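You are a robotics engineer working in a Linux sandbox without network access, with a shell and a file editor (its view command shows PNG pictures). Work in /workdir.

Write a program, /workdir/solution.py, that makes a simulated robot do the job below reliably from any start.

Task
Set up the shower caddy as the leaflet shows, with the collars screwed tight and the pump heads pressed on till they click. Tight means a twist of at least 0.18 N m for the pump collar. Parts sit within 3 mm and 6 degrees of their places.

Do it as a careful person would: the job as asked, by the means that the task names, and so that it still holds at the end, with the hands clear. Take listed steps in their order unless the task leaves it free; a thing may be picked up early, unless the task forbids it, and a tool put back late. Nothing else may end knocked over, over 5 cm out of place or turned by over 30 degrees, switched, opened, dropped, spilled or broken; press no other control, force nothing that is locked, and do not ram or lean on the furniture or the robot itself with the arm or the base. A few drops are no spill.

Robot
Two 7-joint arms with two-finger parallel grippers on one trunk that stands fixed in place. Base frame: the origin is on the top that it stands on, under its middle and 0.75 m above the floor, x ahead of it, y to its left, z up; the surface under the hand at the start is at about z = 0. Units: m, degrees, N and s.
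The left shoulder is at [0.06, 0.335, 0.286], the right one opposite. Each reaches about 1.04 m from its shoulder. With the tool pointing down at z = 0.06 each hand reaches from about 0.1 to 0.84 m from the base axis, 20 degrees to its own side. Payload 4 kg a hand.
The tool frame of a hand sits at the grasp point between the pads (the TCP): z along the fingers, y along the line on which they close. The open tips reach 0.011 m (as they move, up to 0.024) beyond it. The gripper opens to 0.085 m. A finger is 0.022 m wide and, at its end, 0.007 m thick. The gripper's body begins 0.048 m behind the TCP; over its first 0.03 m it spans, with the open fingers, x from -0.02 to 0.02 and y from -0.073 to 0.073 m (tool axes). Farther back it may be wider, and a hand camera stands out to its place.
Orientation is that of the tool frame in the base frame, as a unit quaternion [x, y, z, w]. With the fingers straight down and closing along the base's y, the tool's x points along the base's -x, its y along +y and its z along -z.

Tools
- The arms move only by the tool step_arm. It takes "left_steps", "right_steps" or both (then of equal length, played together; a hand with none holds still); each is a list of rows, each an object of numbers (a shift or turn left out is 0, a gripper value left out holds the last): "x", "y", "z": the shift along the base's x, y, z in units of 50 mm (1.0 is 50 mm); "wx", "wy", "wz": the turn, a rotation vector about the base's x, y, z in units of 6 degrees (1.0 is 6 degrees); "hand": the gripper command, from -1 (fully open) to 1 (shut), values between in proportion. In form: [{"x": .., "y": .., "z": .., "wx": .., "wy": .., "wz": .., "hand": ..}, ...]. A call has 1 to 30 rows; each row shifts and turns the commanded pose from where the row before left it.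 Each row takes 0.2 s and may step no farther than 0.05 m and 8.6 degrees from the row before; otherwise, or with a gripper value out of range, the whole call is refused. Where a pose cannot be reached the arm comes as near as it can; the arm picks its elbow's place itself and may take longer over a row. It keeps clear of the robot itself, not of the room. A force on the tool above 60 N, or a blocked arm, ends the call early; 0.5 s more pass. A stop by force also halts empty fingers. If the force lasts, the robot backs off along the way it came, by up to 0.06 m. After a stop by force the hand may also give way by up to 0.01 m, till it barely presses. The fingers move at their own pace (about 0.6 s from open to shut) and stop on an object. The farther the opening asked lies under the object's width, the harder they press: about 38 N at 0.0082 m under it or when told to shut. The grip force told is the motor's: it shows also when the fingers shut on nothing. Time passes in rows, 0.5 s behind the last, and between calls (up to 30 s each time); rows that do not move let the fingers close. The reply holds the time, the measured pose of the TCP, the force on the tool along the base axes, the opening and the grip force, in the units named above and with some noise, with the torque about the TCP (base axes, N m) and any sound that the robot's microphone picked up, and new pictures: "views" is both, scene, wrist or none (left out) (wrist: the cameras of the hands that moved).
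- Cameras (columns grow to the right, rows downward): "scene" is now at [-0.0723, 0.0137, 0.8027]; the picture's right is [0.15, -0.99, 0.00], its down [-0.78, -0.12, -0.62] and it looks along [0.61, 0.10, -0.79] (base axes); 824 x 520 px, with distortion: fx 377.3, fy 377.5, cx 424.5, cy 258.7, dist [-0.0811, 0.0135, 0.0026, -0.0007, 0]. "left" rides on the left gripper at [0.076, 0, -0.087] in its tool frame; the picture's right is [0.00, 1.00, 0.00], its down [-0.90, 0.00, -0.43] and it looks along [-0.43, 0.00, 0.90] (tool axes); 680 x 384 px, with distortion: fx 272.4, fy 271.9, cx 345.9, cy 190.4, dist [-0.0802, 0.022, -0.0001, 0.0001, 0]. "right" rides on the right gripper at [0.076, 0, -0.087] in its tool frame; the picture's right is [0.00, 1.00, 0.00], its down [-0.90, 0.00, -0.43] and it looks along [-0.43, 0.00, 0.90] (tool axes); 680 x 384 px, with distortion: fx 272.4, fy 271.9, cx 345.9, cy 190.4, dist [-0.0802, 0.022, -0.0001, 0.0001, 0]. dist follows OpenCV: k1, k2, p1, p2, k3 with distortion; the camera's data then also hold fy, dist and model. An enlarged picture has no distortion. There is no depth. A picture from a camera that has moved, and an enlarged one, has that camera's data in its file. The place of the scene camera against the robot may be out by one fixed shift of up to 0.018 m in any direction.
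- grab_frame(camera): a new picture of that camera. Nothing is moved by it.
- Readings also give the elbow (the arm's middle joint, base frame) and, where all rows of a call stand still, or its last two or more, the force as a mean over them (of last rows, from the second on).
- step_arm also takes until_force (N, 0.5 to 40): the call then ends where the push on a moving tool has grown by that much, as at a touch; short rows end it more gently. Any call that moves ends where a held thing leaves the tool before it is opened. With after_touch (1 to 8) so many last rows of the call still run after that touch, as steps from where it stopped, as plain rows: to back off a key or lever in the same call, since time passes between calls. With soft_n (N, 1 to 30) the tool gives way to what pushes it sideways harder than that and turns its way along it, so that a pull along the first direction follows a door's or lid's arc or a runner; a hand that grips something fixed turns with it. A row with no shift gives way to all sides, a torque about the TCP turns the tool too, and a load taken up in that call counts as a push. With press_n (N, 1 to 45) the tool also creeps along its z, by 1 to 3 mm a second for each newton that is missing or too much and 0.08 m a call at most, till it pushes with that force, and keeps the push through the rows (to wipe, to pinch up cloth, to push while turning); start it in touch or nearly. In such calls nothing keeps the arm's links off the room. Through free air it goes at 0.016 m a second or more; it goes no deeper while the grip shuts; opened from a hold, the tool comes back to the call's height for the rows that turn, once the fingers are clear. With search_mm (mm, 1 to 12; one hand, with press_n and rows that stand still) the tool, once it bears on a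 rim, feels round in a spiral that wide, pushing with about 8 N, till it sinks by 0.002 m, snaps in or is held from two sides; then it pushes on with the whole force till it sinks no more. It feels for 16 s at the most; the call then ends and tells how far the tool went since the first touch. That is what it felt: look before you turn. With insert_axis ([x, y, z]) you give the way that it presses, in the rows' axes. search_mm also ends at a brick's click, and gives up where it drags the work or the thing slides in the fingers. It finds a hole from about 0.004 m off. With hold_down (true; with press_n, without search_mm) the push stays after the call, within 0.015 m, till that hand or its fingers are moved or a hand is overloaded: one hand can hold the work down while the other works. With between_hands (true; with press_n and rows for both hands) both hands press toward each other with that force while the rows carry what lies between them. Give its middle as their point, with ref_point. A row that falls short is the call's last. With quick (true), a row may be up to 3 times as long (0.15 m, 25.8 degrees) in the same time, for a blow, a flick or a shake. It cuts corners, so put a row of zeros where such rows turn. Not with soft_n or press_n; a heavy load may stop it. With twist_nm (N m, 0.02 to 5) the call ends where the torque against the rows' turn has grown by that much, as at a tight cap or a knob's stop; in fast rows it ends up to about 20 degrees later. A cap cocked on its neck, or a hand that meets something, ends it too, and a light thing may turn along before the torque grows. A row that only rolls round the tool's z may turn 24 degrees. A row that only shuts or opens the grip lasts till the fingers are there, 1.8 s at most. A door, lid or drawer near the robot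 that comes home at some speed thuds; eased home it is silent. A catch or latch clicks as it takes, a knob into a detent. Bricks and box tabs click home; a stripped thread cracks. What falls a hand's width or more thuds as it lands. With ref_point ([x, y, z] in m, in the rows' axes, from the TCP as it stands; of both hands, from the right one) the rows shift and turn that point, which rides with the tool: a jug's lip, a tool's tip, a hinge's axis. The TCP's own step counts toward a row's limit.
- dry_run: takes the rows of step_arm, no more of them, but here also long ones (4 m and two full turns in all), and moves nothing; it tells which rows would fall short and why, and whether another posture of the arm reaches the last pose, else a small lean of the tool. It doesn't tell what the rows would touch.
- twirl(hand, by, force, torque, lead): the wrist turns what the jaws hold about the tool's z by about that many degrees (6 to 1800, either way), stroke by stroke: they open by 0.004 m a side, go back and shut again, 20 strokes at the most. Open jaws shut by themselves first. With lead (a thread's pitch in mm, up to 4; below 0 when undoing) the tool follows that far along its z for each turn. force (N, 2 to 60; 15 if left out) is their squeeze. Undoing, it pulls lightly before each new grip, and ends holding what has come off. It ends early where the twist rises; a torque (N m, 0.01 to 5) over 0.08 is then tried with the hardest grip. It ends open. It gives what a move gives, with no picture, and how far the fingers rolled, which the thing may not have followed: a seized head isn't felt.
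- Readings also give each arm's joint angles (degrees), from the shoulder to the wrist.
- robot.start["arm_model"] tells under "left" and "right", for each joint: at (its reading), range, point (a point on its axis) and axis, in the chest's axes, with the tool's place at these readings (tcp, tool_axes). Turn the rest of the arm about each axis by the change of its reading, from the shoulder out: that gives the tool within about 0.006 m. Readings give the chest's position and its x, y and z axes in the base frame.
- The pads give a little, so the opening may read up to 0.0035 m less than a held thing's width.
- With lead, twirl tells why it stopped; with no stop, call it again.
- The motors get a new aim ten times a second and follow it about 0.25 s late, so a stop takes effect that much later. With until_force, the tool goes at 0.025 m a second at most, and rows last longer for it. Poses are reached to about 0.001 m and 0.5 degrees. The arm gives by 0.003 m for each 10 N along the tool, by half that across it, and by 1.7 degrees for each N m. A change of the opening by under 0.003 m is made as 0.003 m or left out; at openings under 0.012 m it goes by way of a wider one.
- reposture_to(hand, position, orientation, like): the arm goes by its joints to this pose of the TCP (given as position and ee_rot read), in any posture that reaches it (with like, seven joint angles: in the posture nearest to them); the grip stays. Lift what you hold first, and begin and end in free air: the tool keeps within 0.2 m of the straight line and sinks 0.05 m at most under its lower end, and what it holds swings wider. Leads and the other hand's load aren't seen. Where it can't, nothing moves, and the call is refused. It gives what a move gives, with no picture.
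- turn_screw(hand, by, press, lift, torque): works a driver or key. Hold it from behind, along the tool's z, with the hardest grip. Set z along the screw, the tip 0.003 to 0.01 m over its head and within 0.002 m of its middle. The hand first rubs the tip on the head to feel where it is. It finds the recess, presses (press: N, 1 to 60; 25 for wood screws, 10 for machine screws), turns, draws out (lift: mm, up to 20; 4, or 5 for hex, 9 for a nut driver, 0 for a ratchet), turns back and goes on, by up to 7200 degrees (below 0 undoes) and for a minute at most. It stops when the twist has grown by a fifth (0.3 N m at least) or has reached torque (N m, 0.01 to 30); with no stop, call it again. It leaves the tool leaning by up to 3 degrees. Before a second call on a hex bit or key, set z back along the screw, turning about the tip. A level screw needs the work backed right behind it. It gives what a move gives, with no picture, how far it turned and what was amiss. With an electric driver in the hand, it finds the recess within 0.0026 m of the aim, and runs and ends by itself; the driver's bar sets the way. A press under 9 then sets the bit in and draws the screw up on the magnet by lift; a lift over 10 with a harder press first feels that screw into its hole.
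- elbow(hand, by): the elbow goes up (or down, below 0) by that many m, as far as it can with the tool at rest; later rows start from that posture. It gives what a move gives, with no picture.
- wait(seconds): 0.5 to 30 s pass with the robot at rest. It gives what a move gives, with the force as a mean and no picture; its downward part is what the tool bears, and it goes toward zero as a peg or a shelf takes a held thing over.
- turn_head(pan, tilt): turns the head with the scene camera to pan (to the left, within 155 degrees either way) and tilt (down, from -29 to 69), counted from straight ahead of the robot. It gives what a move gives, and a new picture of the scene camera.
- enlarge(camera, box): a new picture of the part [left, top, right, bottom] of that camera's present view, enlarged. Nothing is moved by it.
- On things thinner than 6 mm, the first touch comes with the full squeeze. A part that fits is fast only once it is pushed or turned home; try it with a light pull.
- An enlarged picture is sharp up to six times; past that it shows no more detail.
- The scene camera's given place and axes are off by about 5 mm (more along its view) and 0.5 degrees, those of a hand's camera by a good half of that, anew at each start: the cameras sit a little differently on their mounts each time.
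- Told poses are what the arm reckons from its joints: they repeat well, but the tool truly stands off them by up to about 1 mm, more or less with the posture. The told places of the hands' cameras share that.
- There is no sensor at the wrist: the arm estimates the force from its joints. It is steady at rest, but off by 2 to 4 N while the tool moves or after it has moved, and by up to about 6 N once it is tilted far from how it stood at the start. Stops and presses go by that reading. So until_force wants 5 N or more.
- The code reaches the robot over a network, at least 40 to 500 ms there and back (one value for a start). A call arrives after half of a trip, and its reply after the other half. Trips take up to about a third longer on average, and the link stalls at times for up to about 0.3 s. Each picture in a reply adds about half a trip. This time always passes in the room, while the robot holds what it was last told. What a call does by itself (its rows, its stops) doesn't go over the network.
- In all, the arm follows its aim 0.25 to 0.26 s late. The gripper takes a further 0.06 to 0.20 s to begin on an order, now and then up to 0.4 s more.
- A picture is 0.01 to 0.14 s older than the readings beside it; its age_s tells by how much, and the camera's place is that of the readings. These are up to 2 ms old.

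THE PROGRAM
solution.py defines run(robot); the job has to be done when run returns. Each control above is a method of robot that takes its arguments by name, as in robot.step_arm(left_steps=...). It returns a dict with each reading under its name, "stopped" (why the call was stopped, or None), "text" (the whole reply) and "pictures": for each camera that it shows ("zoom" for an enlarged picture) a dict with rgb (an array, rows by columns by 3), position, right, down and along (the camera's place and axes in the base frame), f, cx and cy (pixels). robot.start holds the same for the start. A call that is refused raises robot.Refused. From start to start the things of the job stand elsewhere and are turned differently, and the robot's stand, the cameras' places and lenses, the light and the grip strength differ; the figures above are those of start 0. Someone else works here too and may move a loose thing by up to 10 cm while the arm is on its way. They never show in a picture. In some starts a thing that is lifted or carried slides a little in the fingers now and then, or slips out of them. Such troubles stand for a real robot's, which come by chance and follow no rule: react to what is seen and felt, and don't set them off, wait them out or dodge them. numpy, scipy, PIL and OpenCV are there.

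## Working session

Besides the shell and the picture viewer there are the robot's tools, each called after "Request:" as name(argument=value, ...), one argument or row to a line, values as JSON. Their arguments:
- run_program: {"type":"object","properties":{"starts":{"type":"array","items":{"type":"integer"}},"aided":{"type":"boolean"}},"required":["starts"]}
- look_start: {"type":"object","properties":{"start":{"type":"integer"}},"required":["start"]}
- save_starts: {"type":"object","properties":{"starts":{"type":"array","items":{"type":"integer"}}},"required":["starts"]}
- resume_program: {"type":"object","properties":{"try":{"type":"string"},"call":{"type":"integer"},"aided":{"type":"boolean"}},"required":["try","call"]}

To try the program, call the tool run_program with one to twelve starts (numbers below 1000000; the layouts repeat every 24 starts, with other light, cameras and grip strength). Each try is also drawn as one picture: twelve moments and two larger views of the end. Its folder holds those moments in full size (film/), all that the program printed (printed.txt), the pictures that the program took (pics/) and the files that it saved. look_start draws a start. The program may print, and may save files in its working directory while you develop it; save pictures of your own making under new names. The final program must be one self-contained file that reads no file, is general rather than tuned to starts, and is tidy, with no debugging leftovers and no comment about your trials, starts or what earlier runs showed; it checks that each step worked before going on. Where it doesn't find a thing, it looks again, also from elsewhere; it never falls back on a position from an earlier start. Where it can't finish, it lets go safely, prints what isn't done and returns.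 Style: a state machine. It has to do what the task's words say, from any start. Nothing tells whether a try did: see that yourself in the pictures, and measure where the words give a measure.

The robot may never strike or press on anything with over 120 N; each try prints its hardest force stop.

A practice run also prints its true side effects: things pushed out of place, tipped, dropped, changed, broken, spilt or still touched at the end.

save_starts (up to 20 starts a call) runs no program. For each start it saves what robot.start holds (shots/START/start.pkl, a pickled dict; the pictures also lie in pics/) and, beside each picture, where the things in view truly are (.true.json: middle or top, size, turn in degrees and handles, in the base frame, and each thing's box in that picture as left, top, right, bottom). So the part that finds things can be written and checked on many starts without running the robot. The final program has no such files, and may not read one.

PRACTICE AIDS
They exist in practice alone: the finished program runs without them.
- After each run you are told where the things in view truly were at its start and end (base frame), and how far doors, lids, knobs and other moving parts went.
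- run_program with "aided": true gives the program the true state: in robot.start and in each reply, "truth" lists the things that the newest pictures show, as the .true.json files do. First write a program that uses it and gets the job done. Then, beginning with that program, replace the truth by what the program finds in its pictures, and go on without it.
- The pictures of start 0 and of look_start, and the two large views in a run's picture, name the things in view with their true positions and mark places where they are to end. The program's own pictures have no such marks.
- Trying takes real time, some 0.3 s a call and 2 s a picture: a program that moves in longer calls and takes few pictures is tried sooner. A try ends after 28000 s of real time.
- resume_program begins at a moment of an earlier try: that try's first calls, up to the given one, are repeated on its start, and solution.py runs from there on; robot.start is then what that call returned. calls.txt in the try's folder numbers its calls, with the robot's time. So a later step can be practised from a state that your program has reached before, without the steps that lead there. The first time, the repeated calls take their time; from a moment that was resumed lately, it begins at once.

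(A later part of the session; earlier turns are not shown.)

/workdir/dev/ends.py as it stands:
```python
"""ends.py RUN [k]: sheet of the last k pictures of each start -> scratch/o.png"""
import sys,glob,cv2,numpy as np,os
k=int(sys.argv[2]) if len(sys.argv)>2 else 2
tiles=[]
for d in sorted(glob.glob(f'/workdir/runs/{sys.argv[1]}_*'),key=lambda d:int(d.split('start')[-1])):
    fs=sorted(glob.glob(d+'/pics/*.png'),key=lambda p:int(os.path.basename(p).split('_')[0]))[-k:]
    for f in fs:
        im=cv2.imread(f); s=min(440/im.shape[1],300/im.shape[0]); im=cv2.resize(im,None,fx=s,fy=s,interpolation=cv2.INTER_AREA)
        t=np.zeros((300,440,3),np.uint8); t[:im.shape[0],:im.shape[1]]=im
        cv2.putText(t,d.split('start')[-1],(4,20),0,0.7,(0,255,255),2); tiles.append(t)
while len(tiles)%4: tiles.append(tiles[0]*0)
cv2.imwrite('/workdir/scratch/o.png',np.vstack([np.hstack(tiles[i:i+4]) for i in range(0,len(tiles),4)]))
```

View /workdir/scratch/o.png

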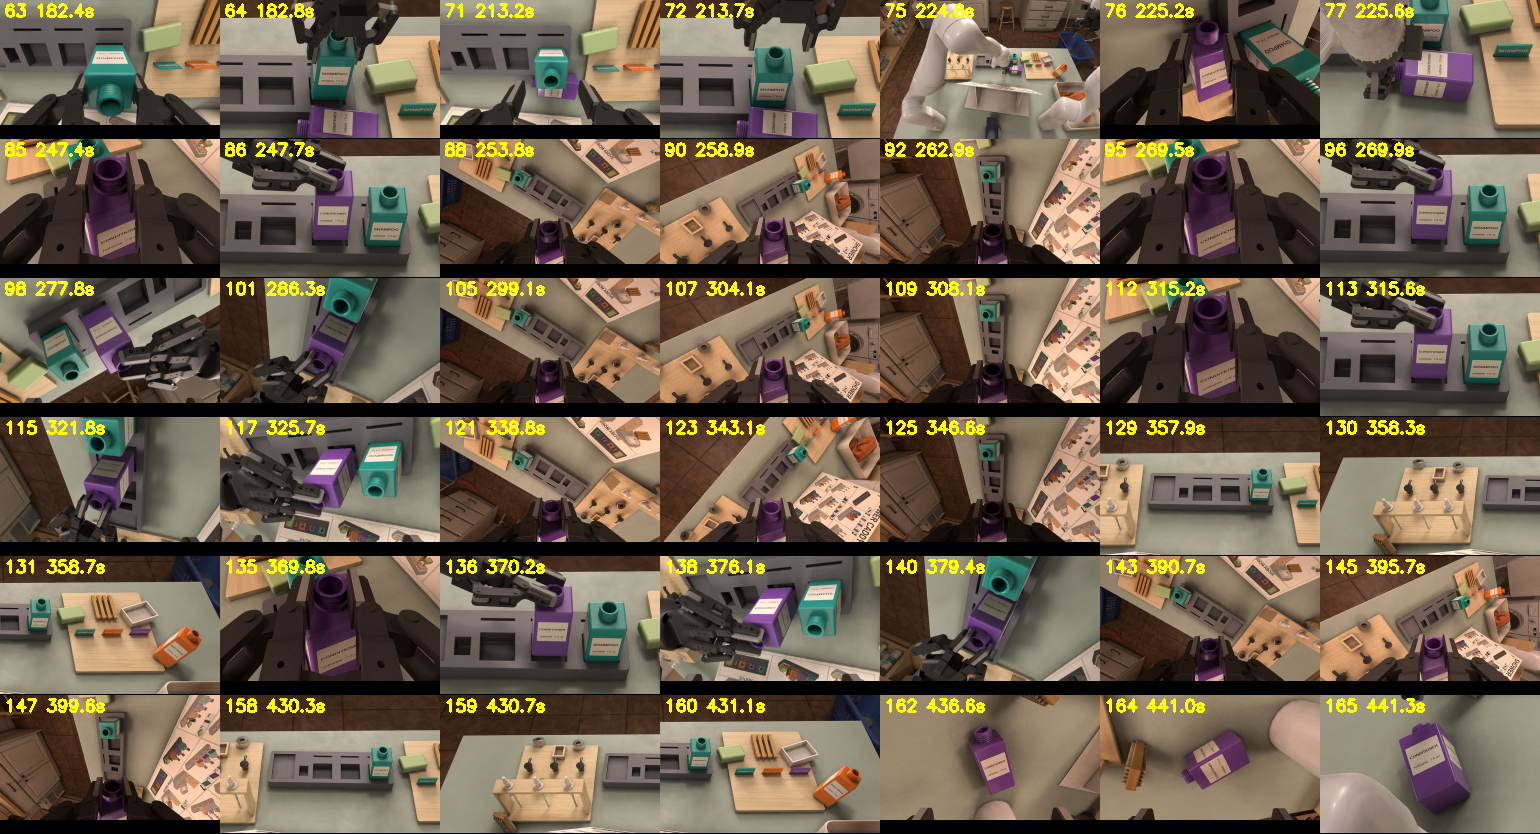

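```bash
cd /workdir; ls; wc -l src/* solution.py; cmp solution.py scratch/final_v2.py && echo same
```

```text
__pycache__
build.sh
dev
pics
runs
scratch
shots
solution.py
src
start0
   292 src/a_geometry.py
   295 src/b_models.py
   282 src/c_vision.py
   396 src/d_search.py
   210 src/e_robot.py
   508 src/f_planning.py
   375 src/g_world.py
   617 src/h_job.py
  2975 solution.py
  5950 total
same
```

```bash
cd /workdir; python3 dev/ends.py 045; ls runs 2>/dev/null | tail -20
```

```text
038_start119
039_start120
039_start121
039_start122
039_start123
039_start124
039_start125
039_start129
040_start124
041_start125
042_start125
043_start125
044_start123
045_start126
045_start127
045_start128
045_start130
045_start131
045_start132
045_start133
```

View /workdir/scratch/o.png

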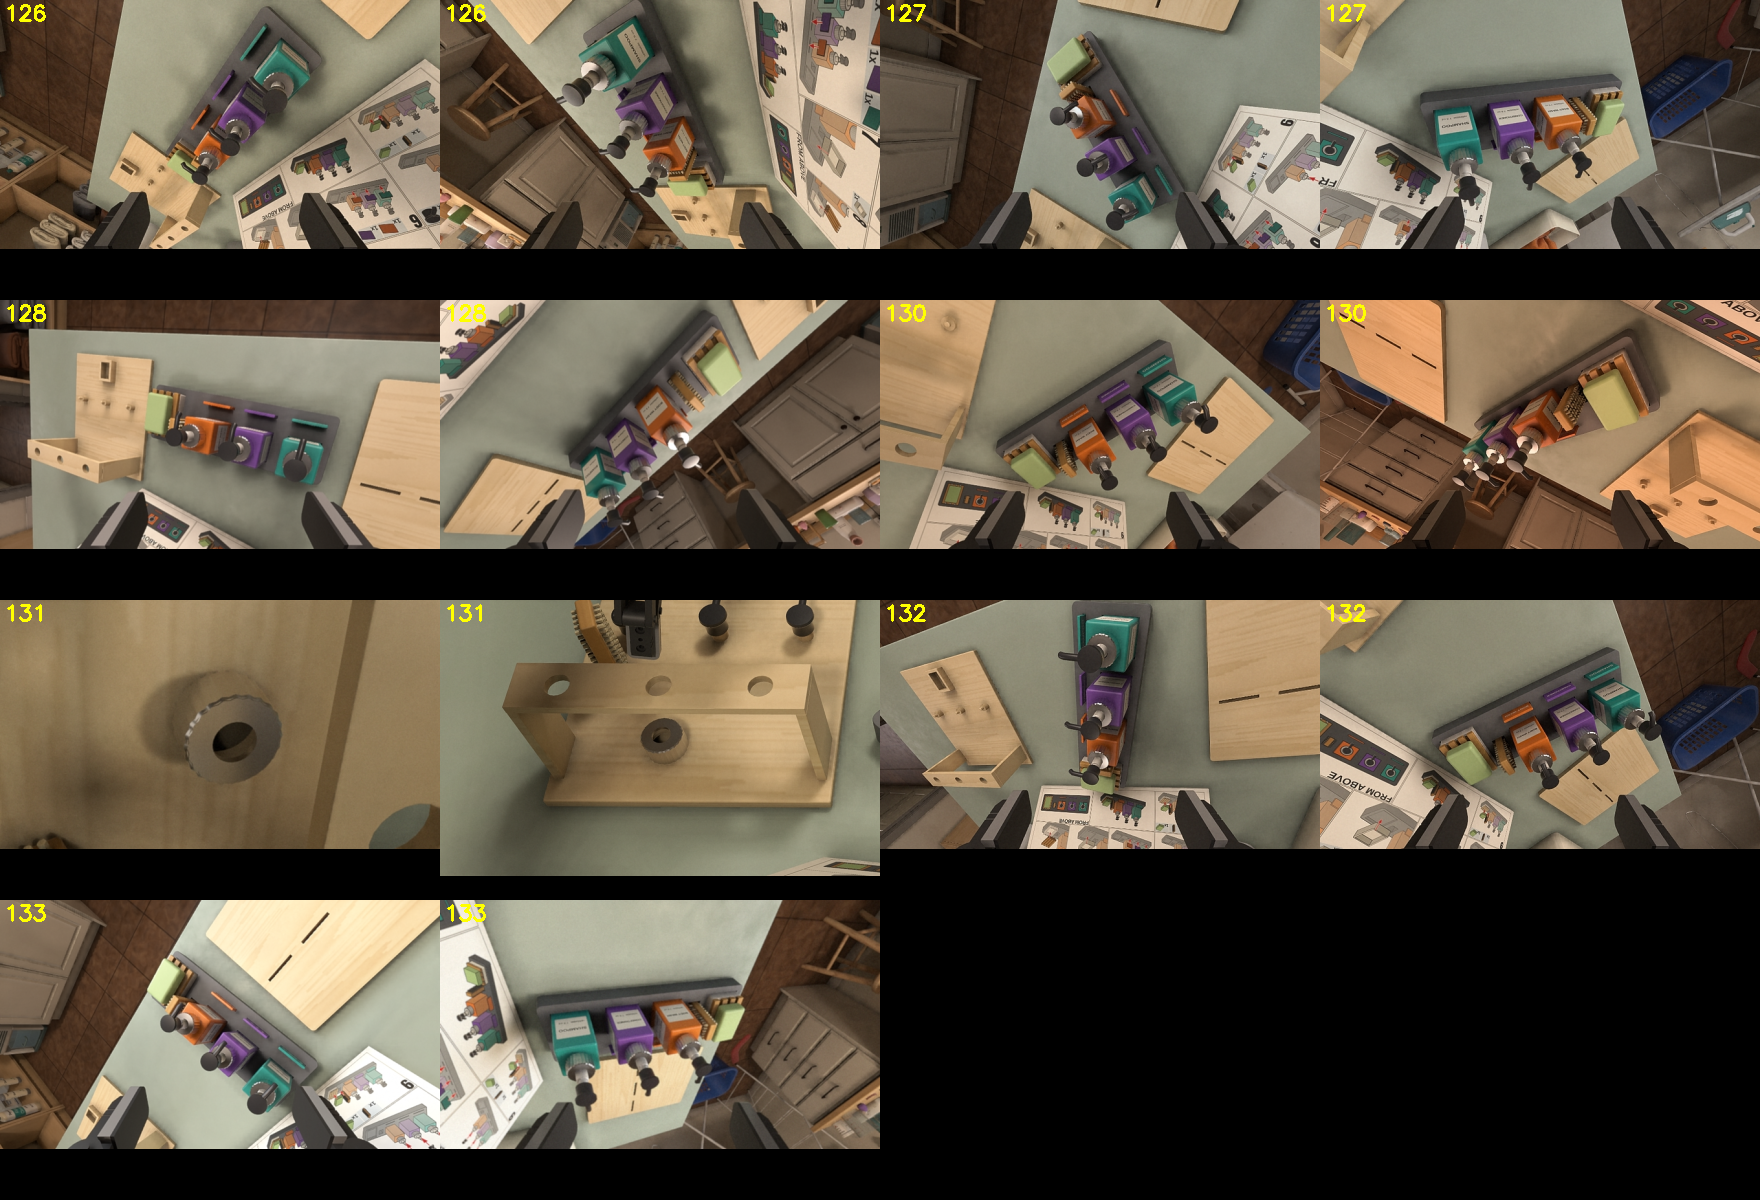

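```bash
cd /workdir; cat src/f_planning.py | head -300
```

```text
# ------------------------------------------------------------------ planning

LEANS = (0, 7, 13, 17, 21, 25, 33, 42, 51, 60, 70, 80, 90, 100, 110, 120, 130, 140, 152, 166, 180)
TIGHTEST = 0.6  # the least share of the room that each part of the hand should have
SHUT = 0.003  # the opening at which the fingertips serve as one


def yawed(count):
    return frame(rotation=turn(Z, np.arange(count) * 360 / count))


def backed(tools, by):
    return shifted(tools, -np.asarray(by)[..., None] * tools[..., :3, 2])


def raised(tools, by):
    return shifted(tools, np.asarray(by)[..., None] * Z)


def ringed(pose, radius):
    """A pose and some more in a level ring round it."""
    return [pose, *shifted(pose, radius * yawed(8)[:, :3, 0])]


@dataclass
class Grip:
    """One way to hold a part."""
    tool: np.ndarray  # in the part's frame
    width: float
    cost: float
    depth: float = 0.0  # how far the fingers reach past the part's nearest point

    def measured(self, shape):
        cloud, tip = apply(inverse(self.tool), shape.cloud), tip_reach(self.width)
        return replace(self, depth=tip - cloud[np.abs(cloud[:, 0]) < 0.016, 2].min(initial=tip))


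def grips(point, width, yaws, reach, spots, cost=0.0, axes=np.eye(3)):
    """Grips about a point (mm), leaning up to reach degrees; spots: (across, from the tip, cost) on the pad."""
    leans = sorted({wrapped(sign * lean) for lean in LEANS for sign in (-1, 1) if lean <= reach})
    return [Grip(frame(np.array(point) * MM, axes @ turn(Z, yaw) @ DOWN @ turn(Y, lean))
                 @ at(across, 0, inset - tip_reach(width * MM) / MM), width * MM, cost + extra + min(abs(lean), 90) / 60)
            for yaw, lean, (across, inset, extra) in itertools.product(yaws, leans, spots)]


@dataclass
class Kind:
    """How one kind of part is handled."""
    name: str
    shape: Shape
    symmetries: np.ndarray
    grips: list  # those with which it may be put in its place
    pickups: list  # further ones, to take it as it lies and hand it over
    lift: float = 0.035  # straight up, to get it out of any holder
    wobble: float = 0.7  # degrees by which it may rock between the pads
    play: float = 4 * MM  # how far to the side it may seem to be in its seat; wide where the seat confines it

    def __post_init__(self):
        self.grips, self.pickups = self.fitting(self.grips), self.fitting(self.pickups)

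    def fitting(self, candidates):
        """The grips in which only the pads touch the part."""
        body, kept = self.shape.hollow or self.shape.solids, []
        for grip in candidates:
            points, needs = hand_points(round(grip.width + MM, 3))
            near = points[:, 2] > -0.11
            if (body.distances(apply(grip.tool, points[near])).min(0) > 0.6 * needs[near] - 0.7 * MM).all():
                kept.append(grip.measured(self.shape))
        return kept

    def takes(self, space, pose):
        """The stations at which an arm could take such a part at a pose."""
        return Stations(space, self.grips + self.pickups, pose @ self.symmetries, self.lift, 0.018)

    def sits(self, pose, seat):
        """Whether a part at this pose is in that seat, with room left for the error of the measurement."""
        axes = [2] if len(self.symmetries) > 4 else [0, 2]
        angles = angle_between((seat @ self.symmetries)[:, :3, axes].swapaxes(1, 2), pose[:3, axes].T)
        shift = apply(pose, self.shape.middle) - apply(seat, self.shape.middle)
        return norm(shift[:2]) < self.play and abs(shift[2]) < 2.6 * MM and angles.max(1).min() < 4.5


def corners(inset, cost, across=5.5):
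    return [(-across, inset, cost), (across, inset, cost)]


def make_kinds():
    """The kinds of parts by name; bottles and plates have one for each colour."""
    low = [(0, 7, 0), (0, 4.5, 0.4), (0, 2.5, 0.9)] + corners(4, 0.7)
    thin = [(0, 4, 0), (0, 2.5, 0.6)] + corners(3, 0.5) + corners(1, 1.2)
    deep = [(0, 14, 0), (0, 4, 0.8), (0, -8, 2)]
    on_end = turn(X, 90)  # makes the fingers close along the part's z

    def either_way_up(shape):
        return np.concatenate([yawed(2), yawed(2) @ shape.upset])

    def along(make, places):
        return [grip for place in places for grip in make(place)]

    kinds = [
        Kind("tube", tube_shape(), yawed(24),
             grips((0, 0, 12), 14, [0], 140, [(0, 8, 0), (0, 5, 0.3)] + corners(5, 0.6)),
             grips((0, 0, -19), 16.3, [0], 140, [(0, 5, 0)] + corners(3, 0.4))
             + along(lambda z: grips((0, 0, z), 5, [0], 140, [(0, 2, 0)] + corners(2, 0.4), 1), (-56, -80)), lift=0.115),
        Kind("collar", collar_shape(), yawed(24),
             grips((0, 0, 9.5), 33.6, [0], 180, low + corners(1, 1.5)),
             grips((0, 0, 9.2), 18.5, [0, 180], 0, [(0, 10, 0), (0, 0, 0.3), (0, -6, 0.6)], 1.5, on_end), lift=0.045),
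        Kind("head", head_shape(), yawed(1),
             grips((0, 0, 17), 23.5, [0, 180], 100, [(0, 12, 0), (0, 7, 0.4), (0, 4, 1)])
             + grips((0, 0, 17), 23.5, [-25, 25, 155, 205], 42, [(0, 12, 0)] + corners(6, 1.5, 6.5), 0.5),
             grips((0, 0, 5), 19, [0, 180], 180, [(0, 4, 0)] + corners(3, 0.3))
             + grips((0, 0, 9.7), 19.4, [0, 180], 180, [(0, 6, 0), (0, 1, 0.4)] + corners(-2.5, 1), 0.5, on_end)
             + along(lambda roll: grips((19, 0, 15.8), 6, [0, 180], 51, corners(3, 0) + corners(1.5, 0.4), 1,
                                        turn(X, roll)), range(0, 360, 15)), wobble=6),
        Kind("dish", dish_shape(), yawed(2),
             along(lambda y: grips((0, y, 17), 58, [90], 60, low, abs(y) / 25), (-25, -12, 0, 12, 25))
             + grips((0, 40.5, 16), 4, [0, 180], 51, low, 2.5),
             along(lambda y: grips((0, y, 6), 58, [90], 180, low[:2], 0.5), (-28, 0, 28))
             + grips((27, 0, 16), 4, [90, -90], 51, low[:2], 2)),
        Kind("grid", grid_shape(), yawed(2),
             along(lambda y: grips((0, y, 12.5), 57.7, [90], 60, thin, abs(y) / 25), (-25, -12, 0, 12, 25)),
             along(lambda y: grips((0, y, 10.5), 57.7, [90], 180, thin, 0.5), (-30, 0, 30))),
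        Kind("soap", soap_shape(), either_way_up(soap_shape()),
             grips((0, 0, 11), 44, [90], 100, low) + grips((0, 0, 11), 70, [0], 100, low, 0.8),
             along(lambda y: grips((0, y, 11), 44, [90], 180, low[:1]), (-22, 22))
             + along(lambda y: grips((0, y, 11), 22, [0], 180, low[:1], 0.5, on_end), (-20, 0, 20)), play=2.6 * MM),
        Kind("brush", brush_shape(), either_way_up(brush_shape()),
             grips((0, 0, 74), 32, [0], 140, [(0, 10, 0), (0, 5, 0.4), (0, 0, 1)])
             + grips((0, 0, 45), 32, [0], 140, [(0, 4, 1)]),
             grips((0, 0, 62), 21, [90], 180, [(0, 4, 0)], 2), wobble=4),
        Kind("leaflet", leaflet_shape(), yawed(1), [],
             along(lambda end: grips((-100, 210 * end, 1.25), 2.5, [0, 180], 51, [(0, 30, 0), (0, 22, 1)], 0,
                                     turn(X, -90 * end)), (-1, 1))),
    ]
    for colour in ORDER:
        kinds.append(Kind(
            colour + " bottle", bottle_shape(colour), yawed(4),
            along(lambda z: grips((0, 0, z), 50, [0], 140, deep, abs(z - 76) / 45), (84, 76, 62, 45, 20))
            + grips((0, 0, 105), 25.2, [0, 22, 45, 68], 100, [(0, 7, 0)] + corners(6, 0), 2), []))
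        kinds.append(Kind(
            colour + " plate", plate_shape(colour), yawed(2),
            along(lambda z: grips((0, 0, z), 50, [90], 140, [(0, 7, 0), (0, 3.5, 0.6), (0, 1, 2)] + corners(6, 0.4)
                                  + corners(4, 1, 7.5), abs(z - 25) / 7), (18, 25, 31)),
            grips((0, 0, 30), 3.7, [0], 60, [(0, 3, 0)], 0.5) + grips((0, 0, 8), 50, [90], 180, [(0, 4, 0), (0, 1, 1)])
            + along(lambda z: grips((0, 0, z), 50, [90], 152, corners(1.5, 2, 8)), (8, 26))
            + grips((0, 0, 17), 34, [0, 180], 25, [(0, 1, 1)] + corners(0, 1.2), 0, on_end)))
    return {kind.name: kind for kind in kinds}


class Space:
    """Clearance checks of one arm against fixed solids and the table."""

    def __init__(self, arm, solids):
        self.arm, self.kinematics, self.solids = arm, arm.kinematics, solids

    def __add__(self, solids):
        return Space(self.arm, self.solids + solids)

    def gaps(self, tools, points):
        """Distances from anything of points that ride with the tool, poses by points."""
        flat = apply(tools, points).reshape(-1, 3)
        gaps = flat[:, 2].copy()
        extents = np.einsum("nij,nj->ni", np.abs(self.solids.poses[:, :3, :3]), self.solids.halves) + 0.03
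        lows, highs = self.solids.poses[:, :3, 3] - extents, self.solids.poses[:, :3, 3] + extents
        near = ((lows < flat.max(0)) & (highs > flat.min(0))).all(1)
        for group in (near & (highs[:, 2] < 0.09), near & (highs[:, 2] >= 0.09)):
            if group.any():
                close = ((flat > lows[group].min(0)) & (flat < highs[group].max(0))).all(1)
                gaps[close] = np.minimum(gaps[close], self.solids.only(group).distances(flat[close]).min(0))
        return gaps.reshape(len(tools), -1)

    def arm_gaps(self, tools, elbows=None):
        points = self.kinematics.link_points(tools, self.kinematics.elbows(tools) if elbows is None else elbows)
        flat = points.reshape(-1, 3)
        gaps = np.minimum(self.solids.distances(flat).min(0, initial=1), flat[:, 2])
        return gaps.reshape(len(tools), -1).min(1) - 0.055

    def room(self, tools, opening):
        """The least room over the poses, as a share of what is needed; the first is tried alone, to fail fast."""
        points, needs = hand_points(round(opening, 3))
        room = (self.gaps(tools[:1], points) / needs).min()
        if room > TIGHTEST:
            room = min(room, (self.gaps(tools, points) / needs).min(), self.arm_gaps(tools[[0, -1]]).min() / 0.015)
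        return room


def posture_cost(kinematics, tools):
    """Zero for easy poses, rising toward the joints' limits; inf beyond them."""
    joints, margin = kinematics.solve(tools)
    cost = np.exp(-np.maximum(margin, 0) / 8) + np.abs(joints[..., 6]) / 400 + 0.4 * np.exp(-(joints[..., 5] / 15) ** 2)
    return np.where(margin > 0, cost + np.maximum(angle_between(tools[..., :3, 2], -Z) - 20, 0) / 50, np.inf)


def crowding(room):
    return 2.5 * np.exp(1.8 * (TIGHTEST - room)) if room > TIGHTEST else np.inf


@dataclass(order=True)
class Station:
    """Where an arm takes or leaves a part."""
    cost: float
    arm: Arm = field(compare=False)
    grip: Grip = field(compare=False)
    tool: np.ndarray = field(compare=False)
    opening: float = field(compare=False)  # to come or go with
    back: float = field(compare=False)  # the straight way along the fingers without the part
    rise: float = field(compare=False)  # the straight way up or down with it

    @property
    def clear(self):
        return backed(self.tool, self.back)

    @property
    def above(self):
        return raised(self.tool, self.rise)


@dataclass(order=True)
class Plan:
    """One arm's move of a part; after a hand-over, then is the other arm's. With no leave it is only picked up."""
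    cost: float
    part: Thing = field(compare=False)
    grasp: np.ndarray = field(compare=False)  # the tool in the part's frame
    take: Station = field(compare=False)
    leave: Station = field(compare=False, default=None)
    then: "Plan" = field(compare=False, default=None)

    @property
    def arm(self):
        return self.take.arm

    @property
    def goal(self):
        return self.leave.tool @ inverse(self.grasp)


class Stations:
    """All the tool poses for some grips on a part at some poses, checked for room when they are asked for."""

    def __init__(self, space, choices, poses, rise, margin):
        self.space, self.choices, self.rise = space, choices, rise
        self.tools = poses @ np.array([grip.tool for grip in choices])[:, None]
        self.backs = np.array([grip.depth + margin for grip in choices])
        self.bounds = sum(posture_cost(space.kinematics, tools) for tools in
                          (self.tools, backed(self.tools, self.backs[:, None]), raised(self.tools, rise))) / 3
        self.bounds += np.array([[grip.cost / 2] for grip in choices])
        self.best = functools.lru_cache(maxsize=None)(self.cheapest)

    def checked(self, index, variant):
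        """The station for one grip and pose with the best opening, or None if there is no room."""
        space, grip, tool, back = self.space, self.choices[index], self.tools[index, variant], self.backs[index]
        shut = space.room(raised(tool, np.linspace(0, self.rise, 4)), grip.width)
        best, least = None, np.inf
        for extra, cost in ((0.016, 0), (0.009, 0.4), (0.005, 1.3)) if shut > TIGHTEST else ():
            opening = round(min(grip.width + extra, OPEN), 3)
            room = min(shut, space.room(backed(tool, back * np.linspace(0, 1, 5) ** 1.5), opening))
            if cost + crowding(room) < least:
                best, least = opening, cost + crowding(room)
            if room > 0.9 * min(shut, 2):
                break
        if best is None:
            return None
        eye = (backed(tool, back / 2) @ space.arm.mount)[:3, 3]
        hidden = space.solids.hide(eye, dome(apply(tool, tip_reach(grip.width) * Z) + 0.005 * Z, 0.018)).mean()
        return Station(self.bounds[index, variant] + least + 1.5 * hidden, space.arm, grip, tool, best, back, self.rise)

    def cheapest(self, index):
        best = None
        for variant in np.argsort(self.bounds[index]):
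            if self.bounds[index, variant] >= (best.cost - 0.25 if best else np.inf):
                break
            best = min(filter(None, (best, self.checked(index, variant))), default=None)
        return best

    def each_grip(self):
        return sorted(filter(None, map(self.best, range(len(self.choices)))))

    def each_pose(self):
        return sorted(filter(None, (self.checked(*where) for where in np.argwhere(np.isfinite(self.bounds)))))


def transfers(part, takes, leaves, whim=0.0, extra=0.0):
    """Plans for one arm to move a part between two sets of stations, cheapest first; whim varies the order."""
    count = len(leaves.choices)
    extras = extra + whim * RANDOM.exponential(size=count)
    bounds = extras + takes.bounds[:count].min(1) + leaves.bounds.min(1)
    ready = []
    for index in np.argsort(bounds)[:np.isfinite(bounds).sum()]:
        while ready and ready[0].cost < bounds[index] + 0.4:
            yield heapq.heappop(ready)
        take = takes.best(index)
        leave = take and leaves.best(index)
        if leave:
            cost = extras[index] + take.cost + leave.cost
            heapq.heappush(ready, Plan(cost, part, inverse(part.pose) @ take.tool, take, leave))
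    yield from sorted(ready)
```

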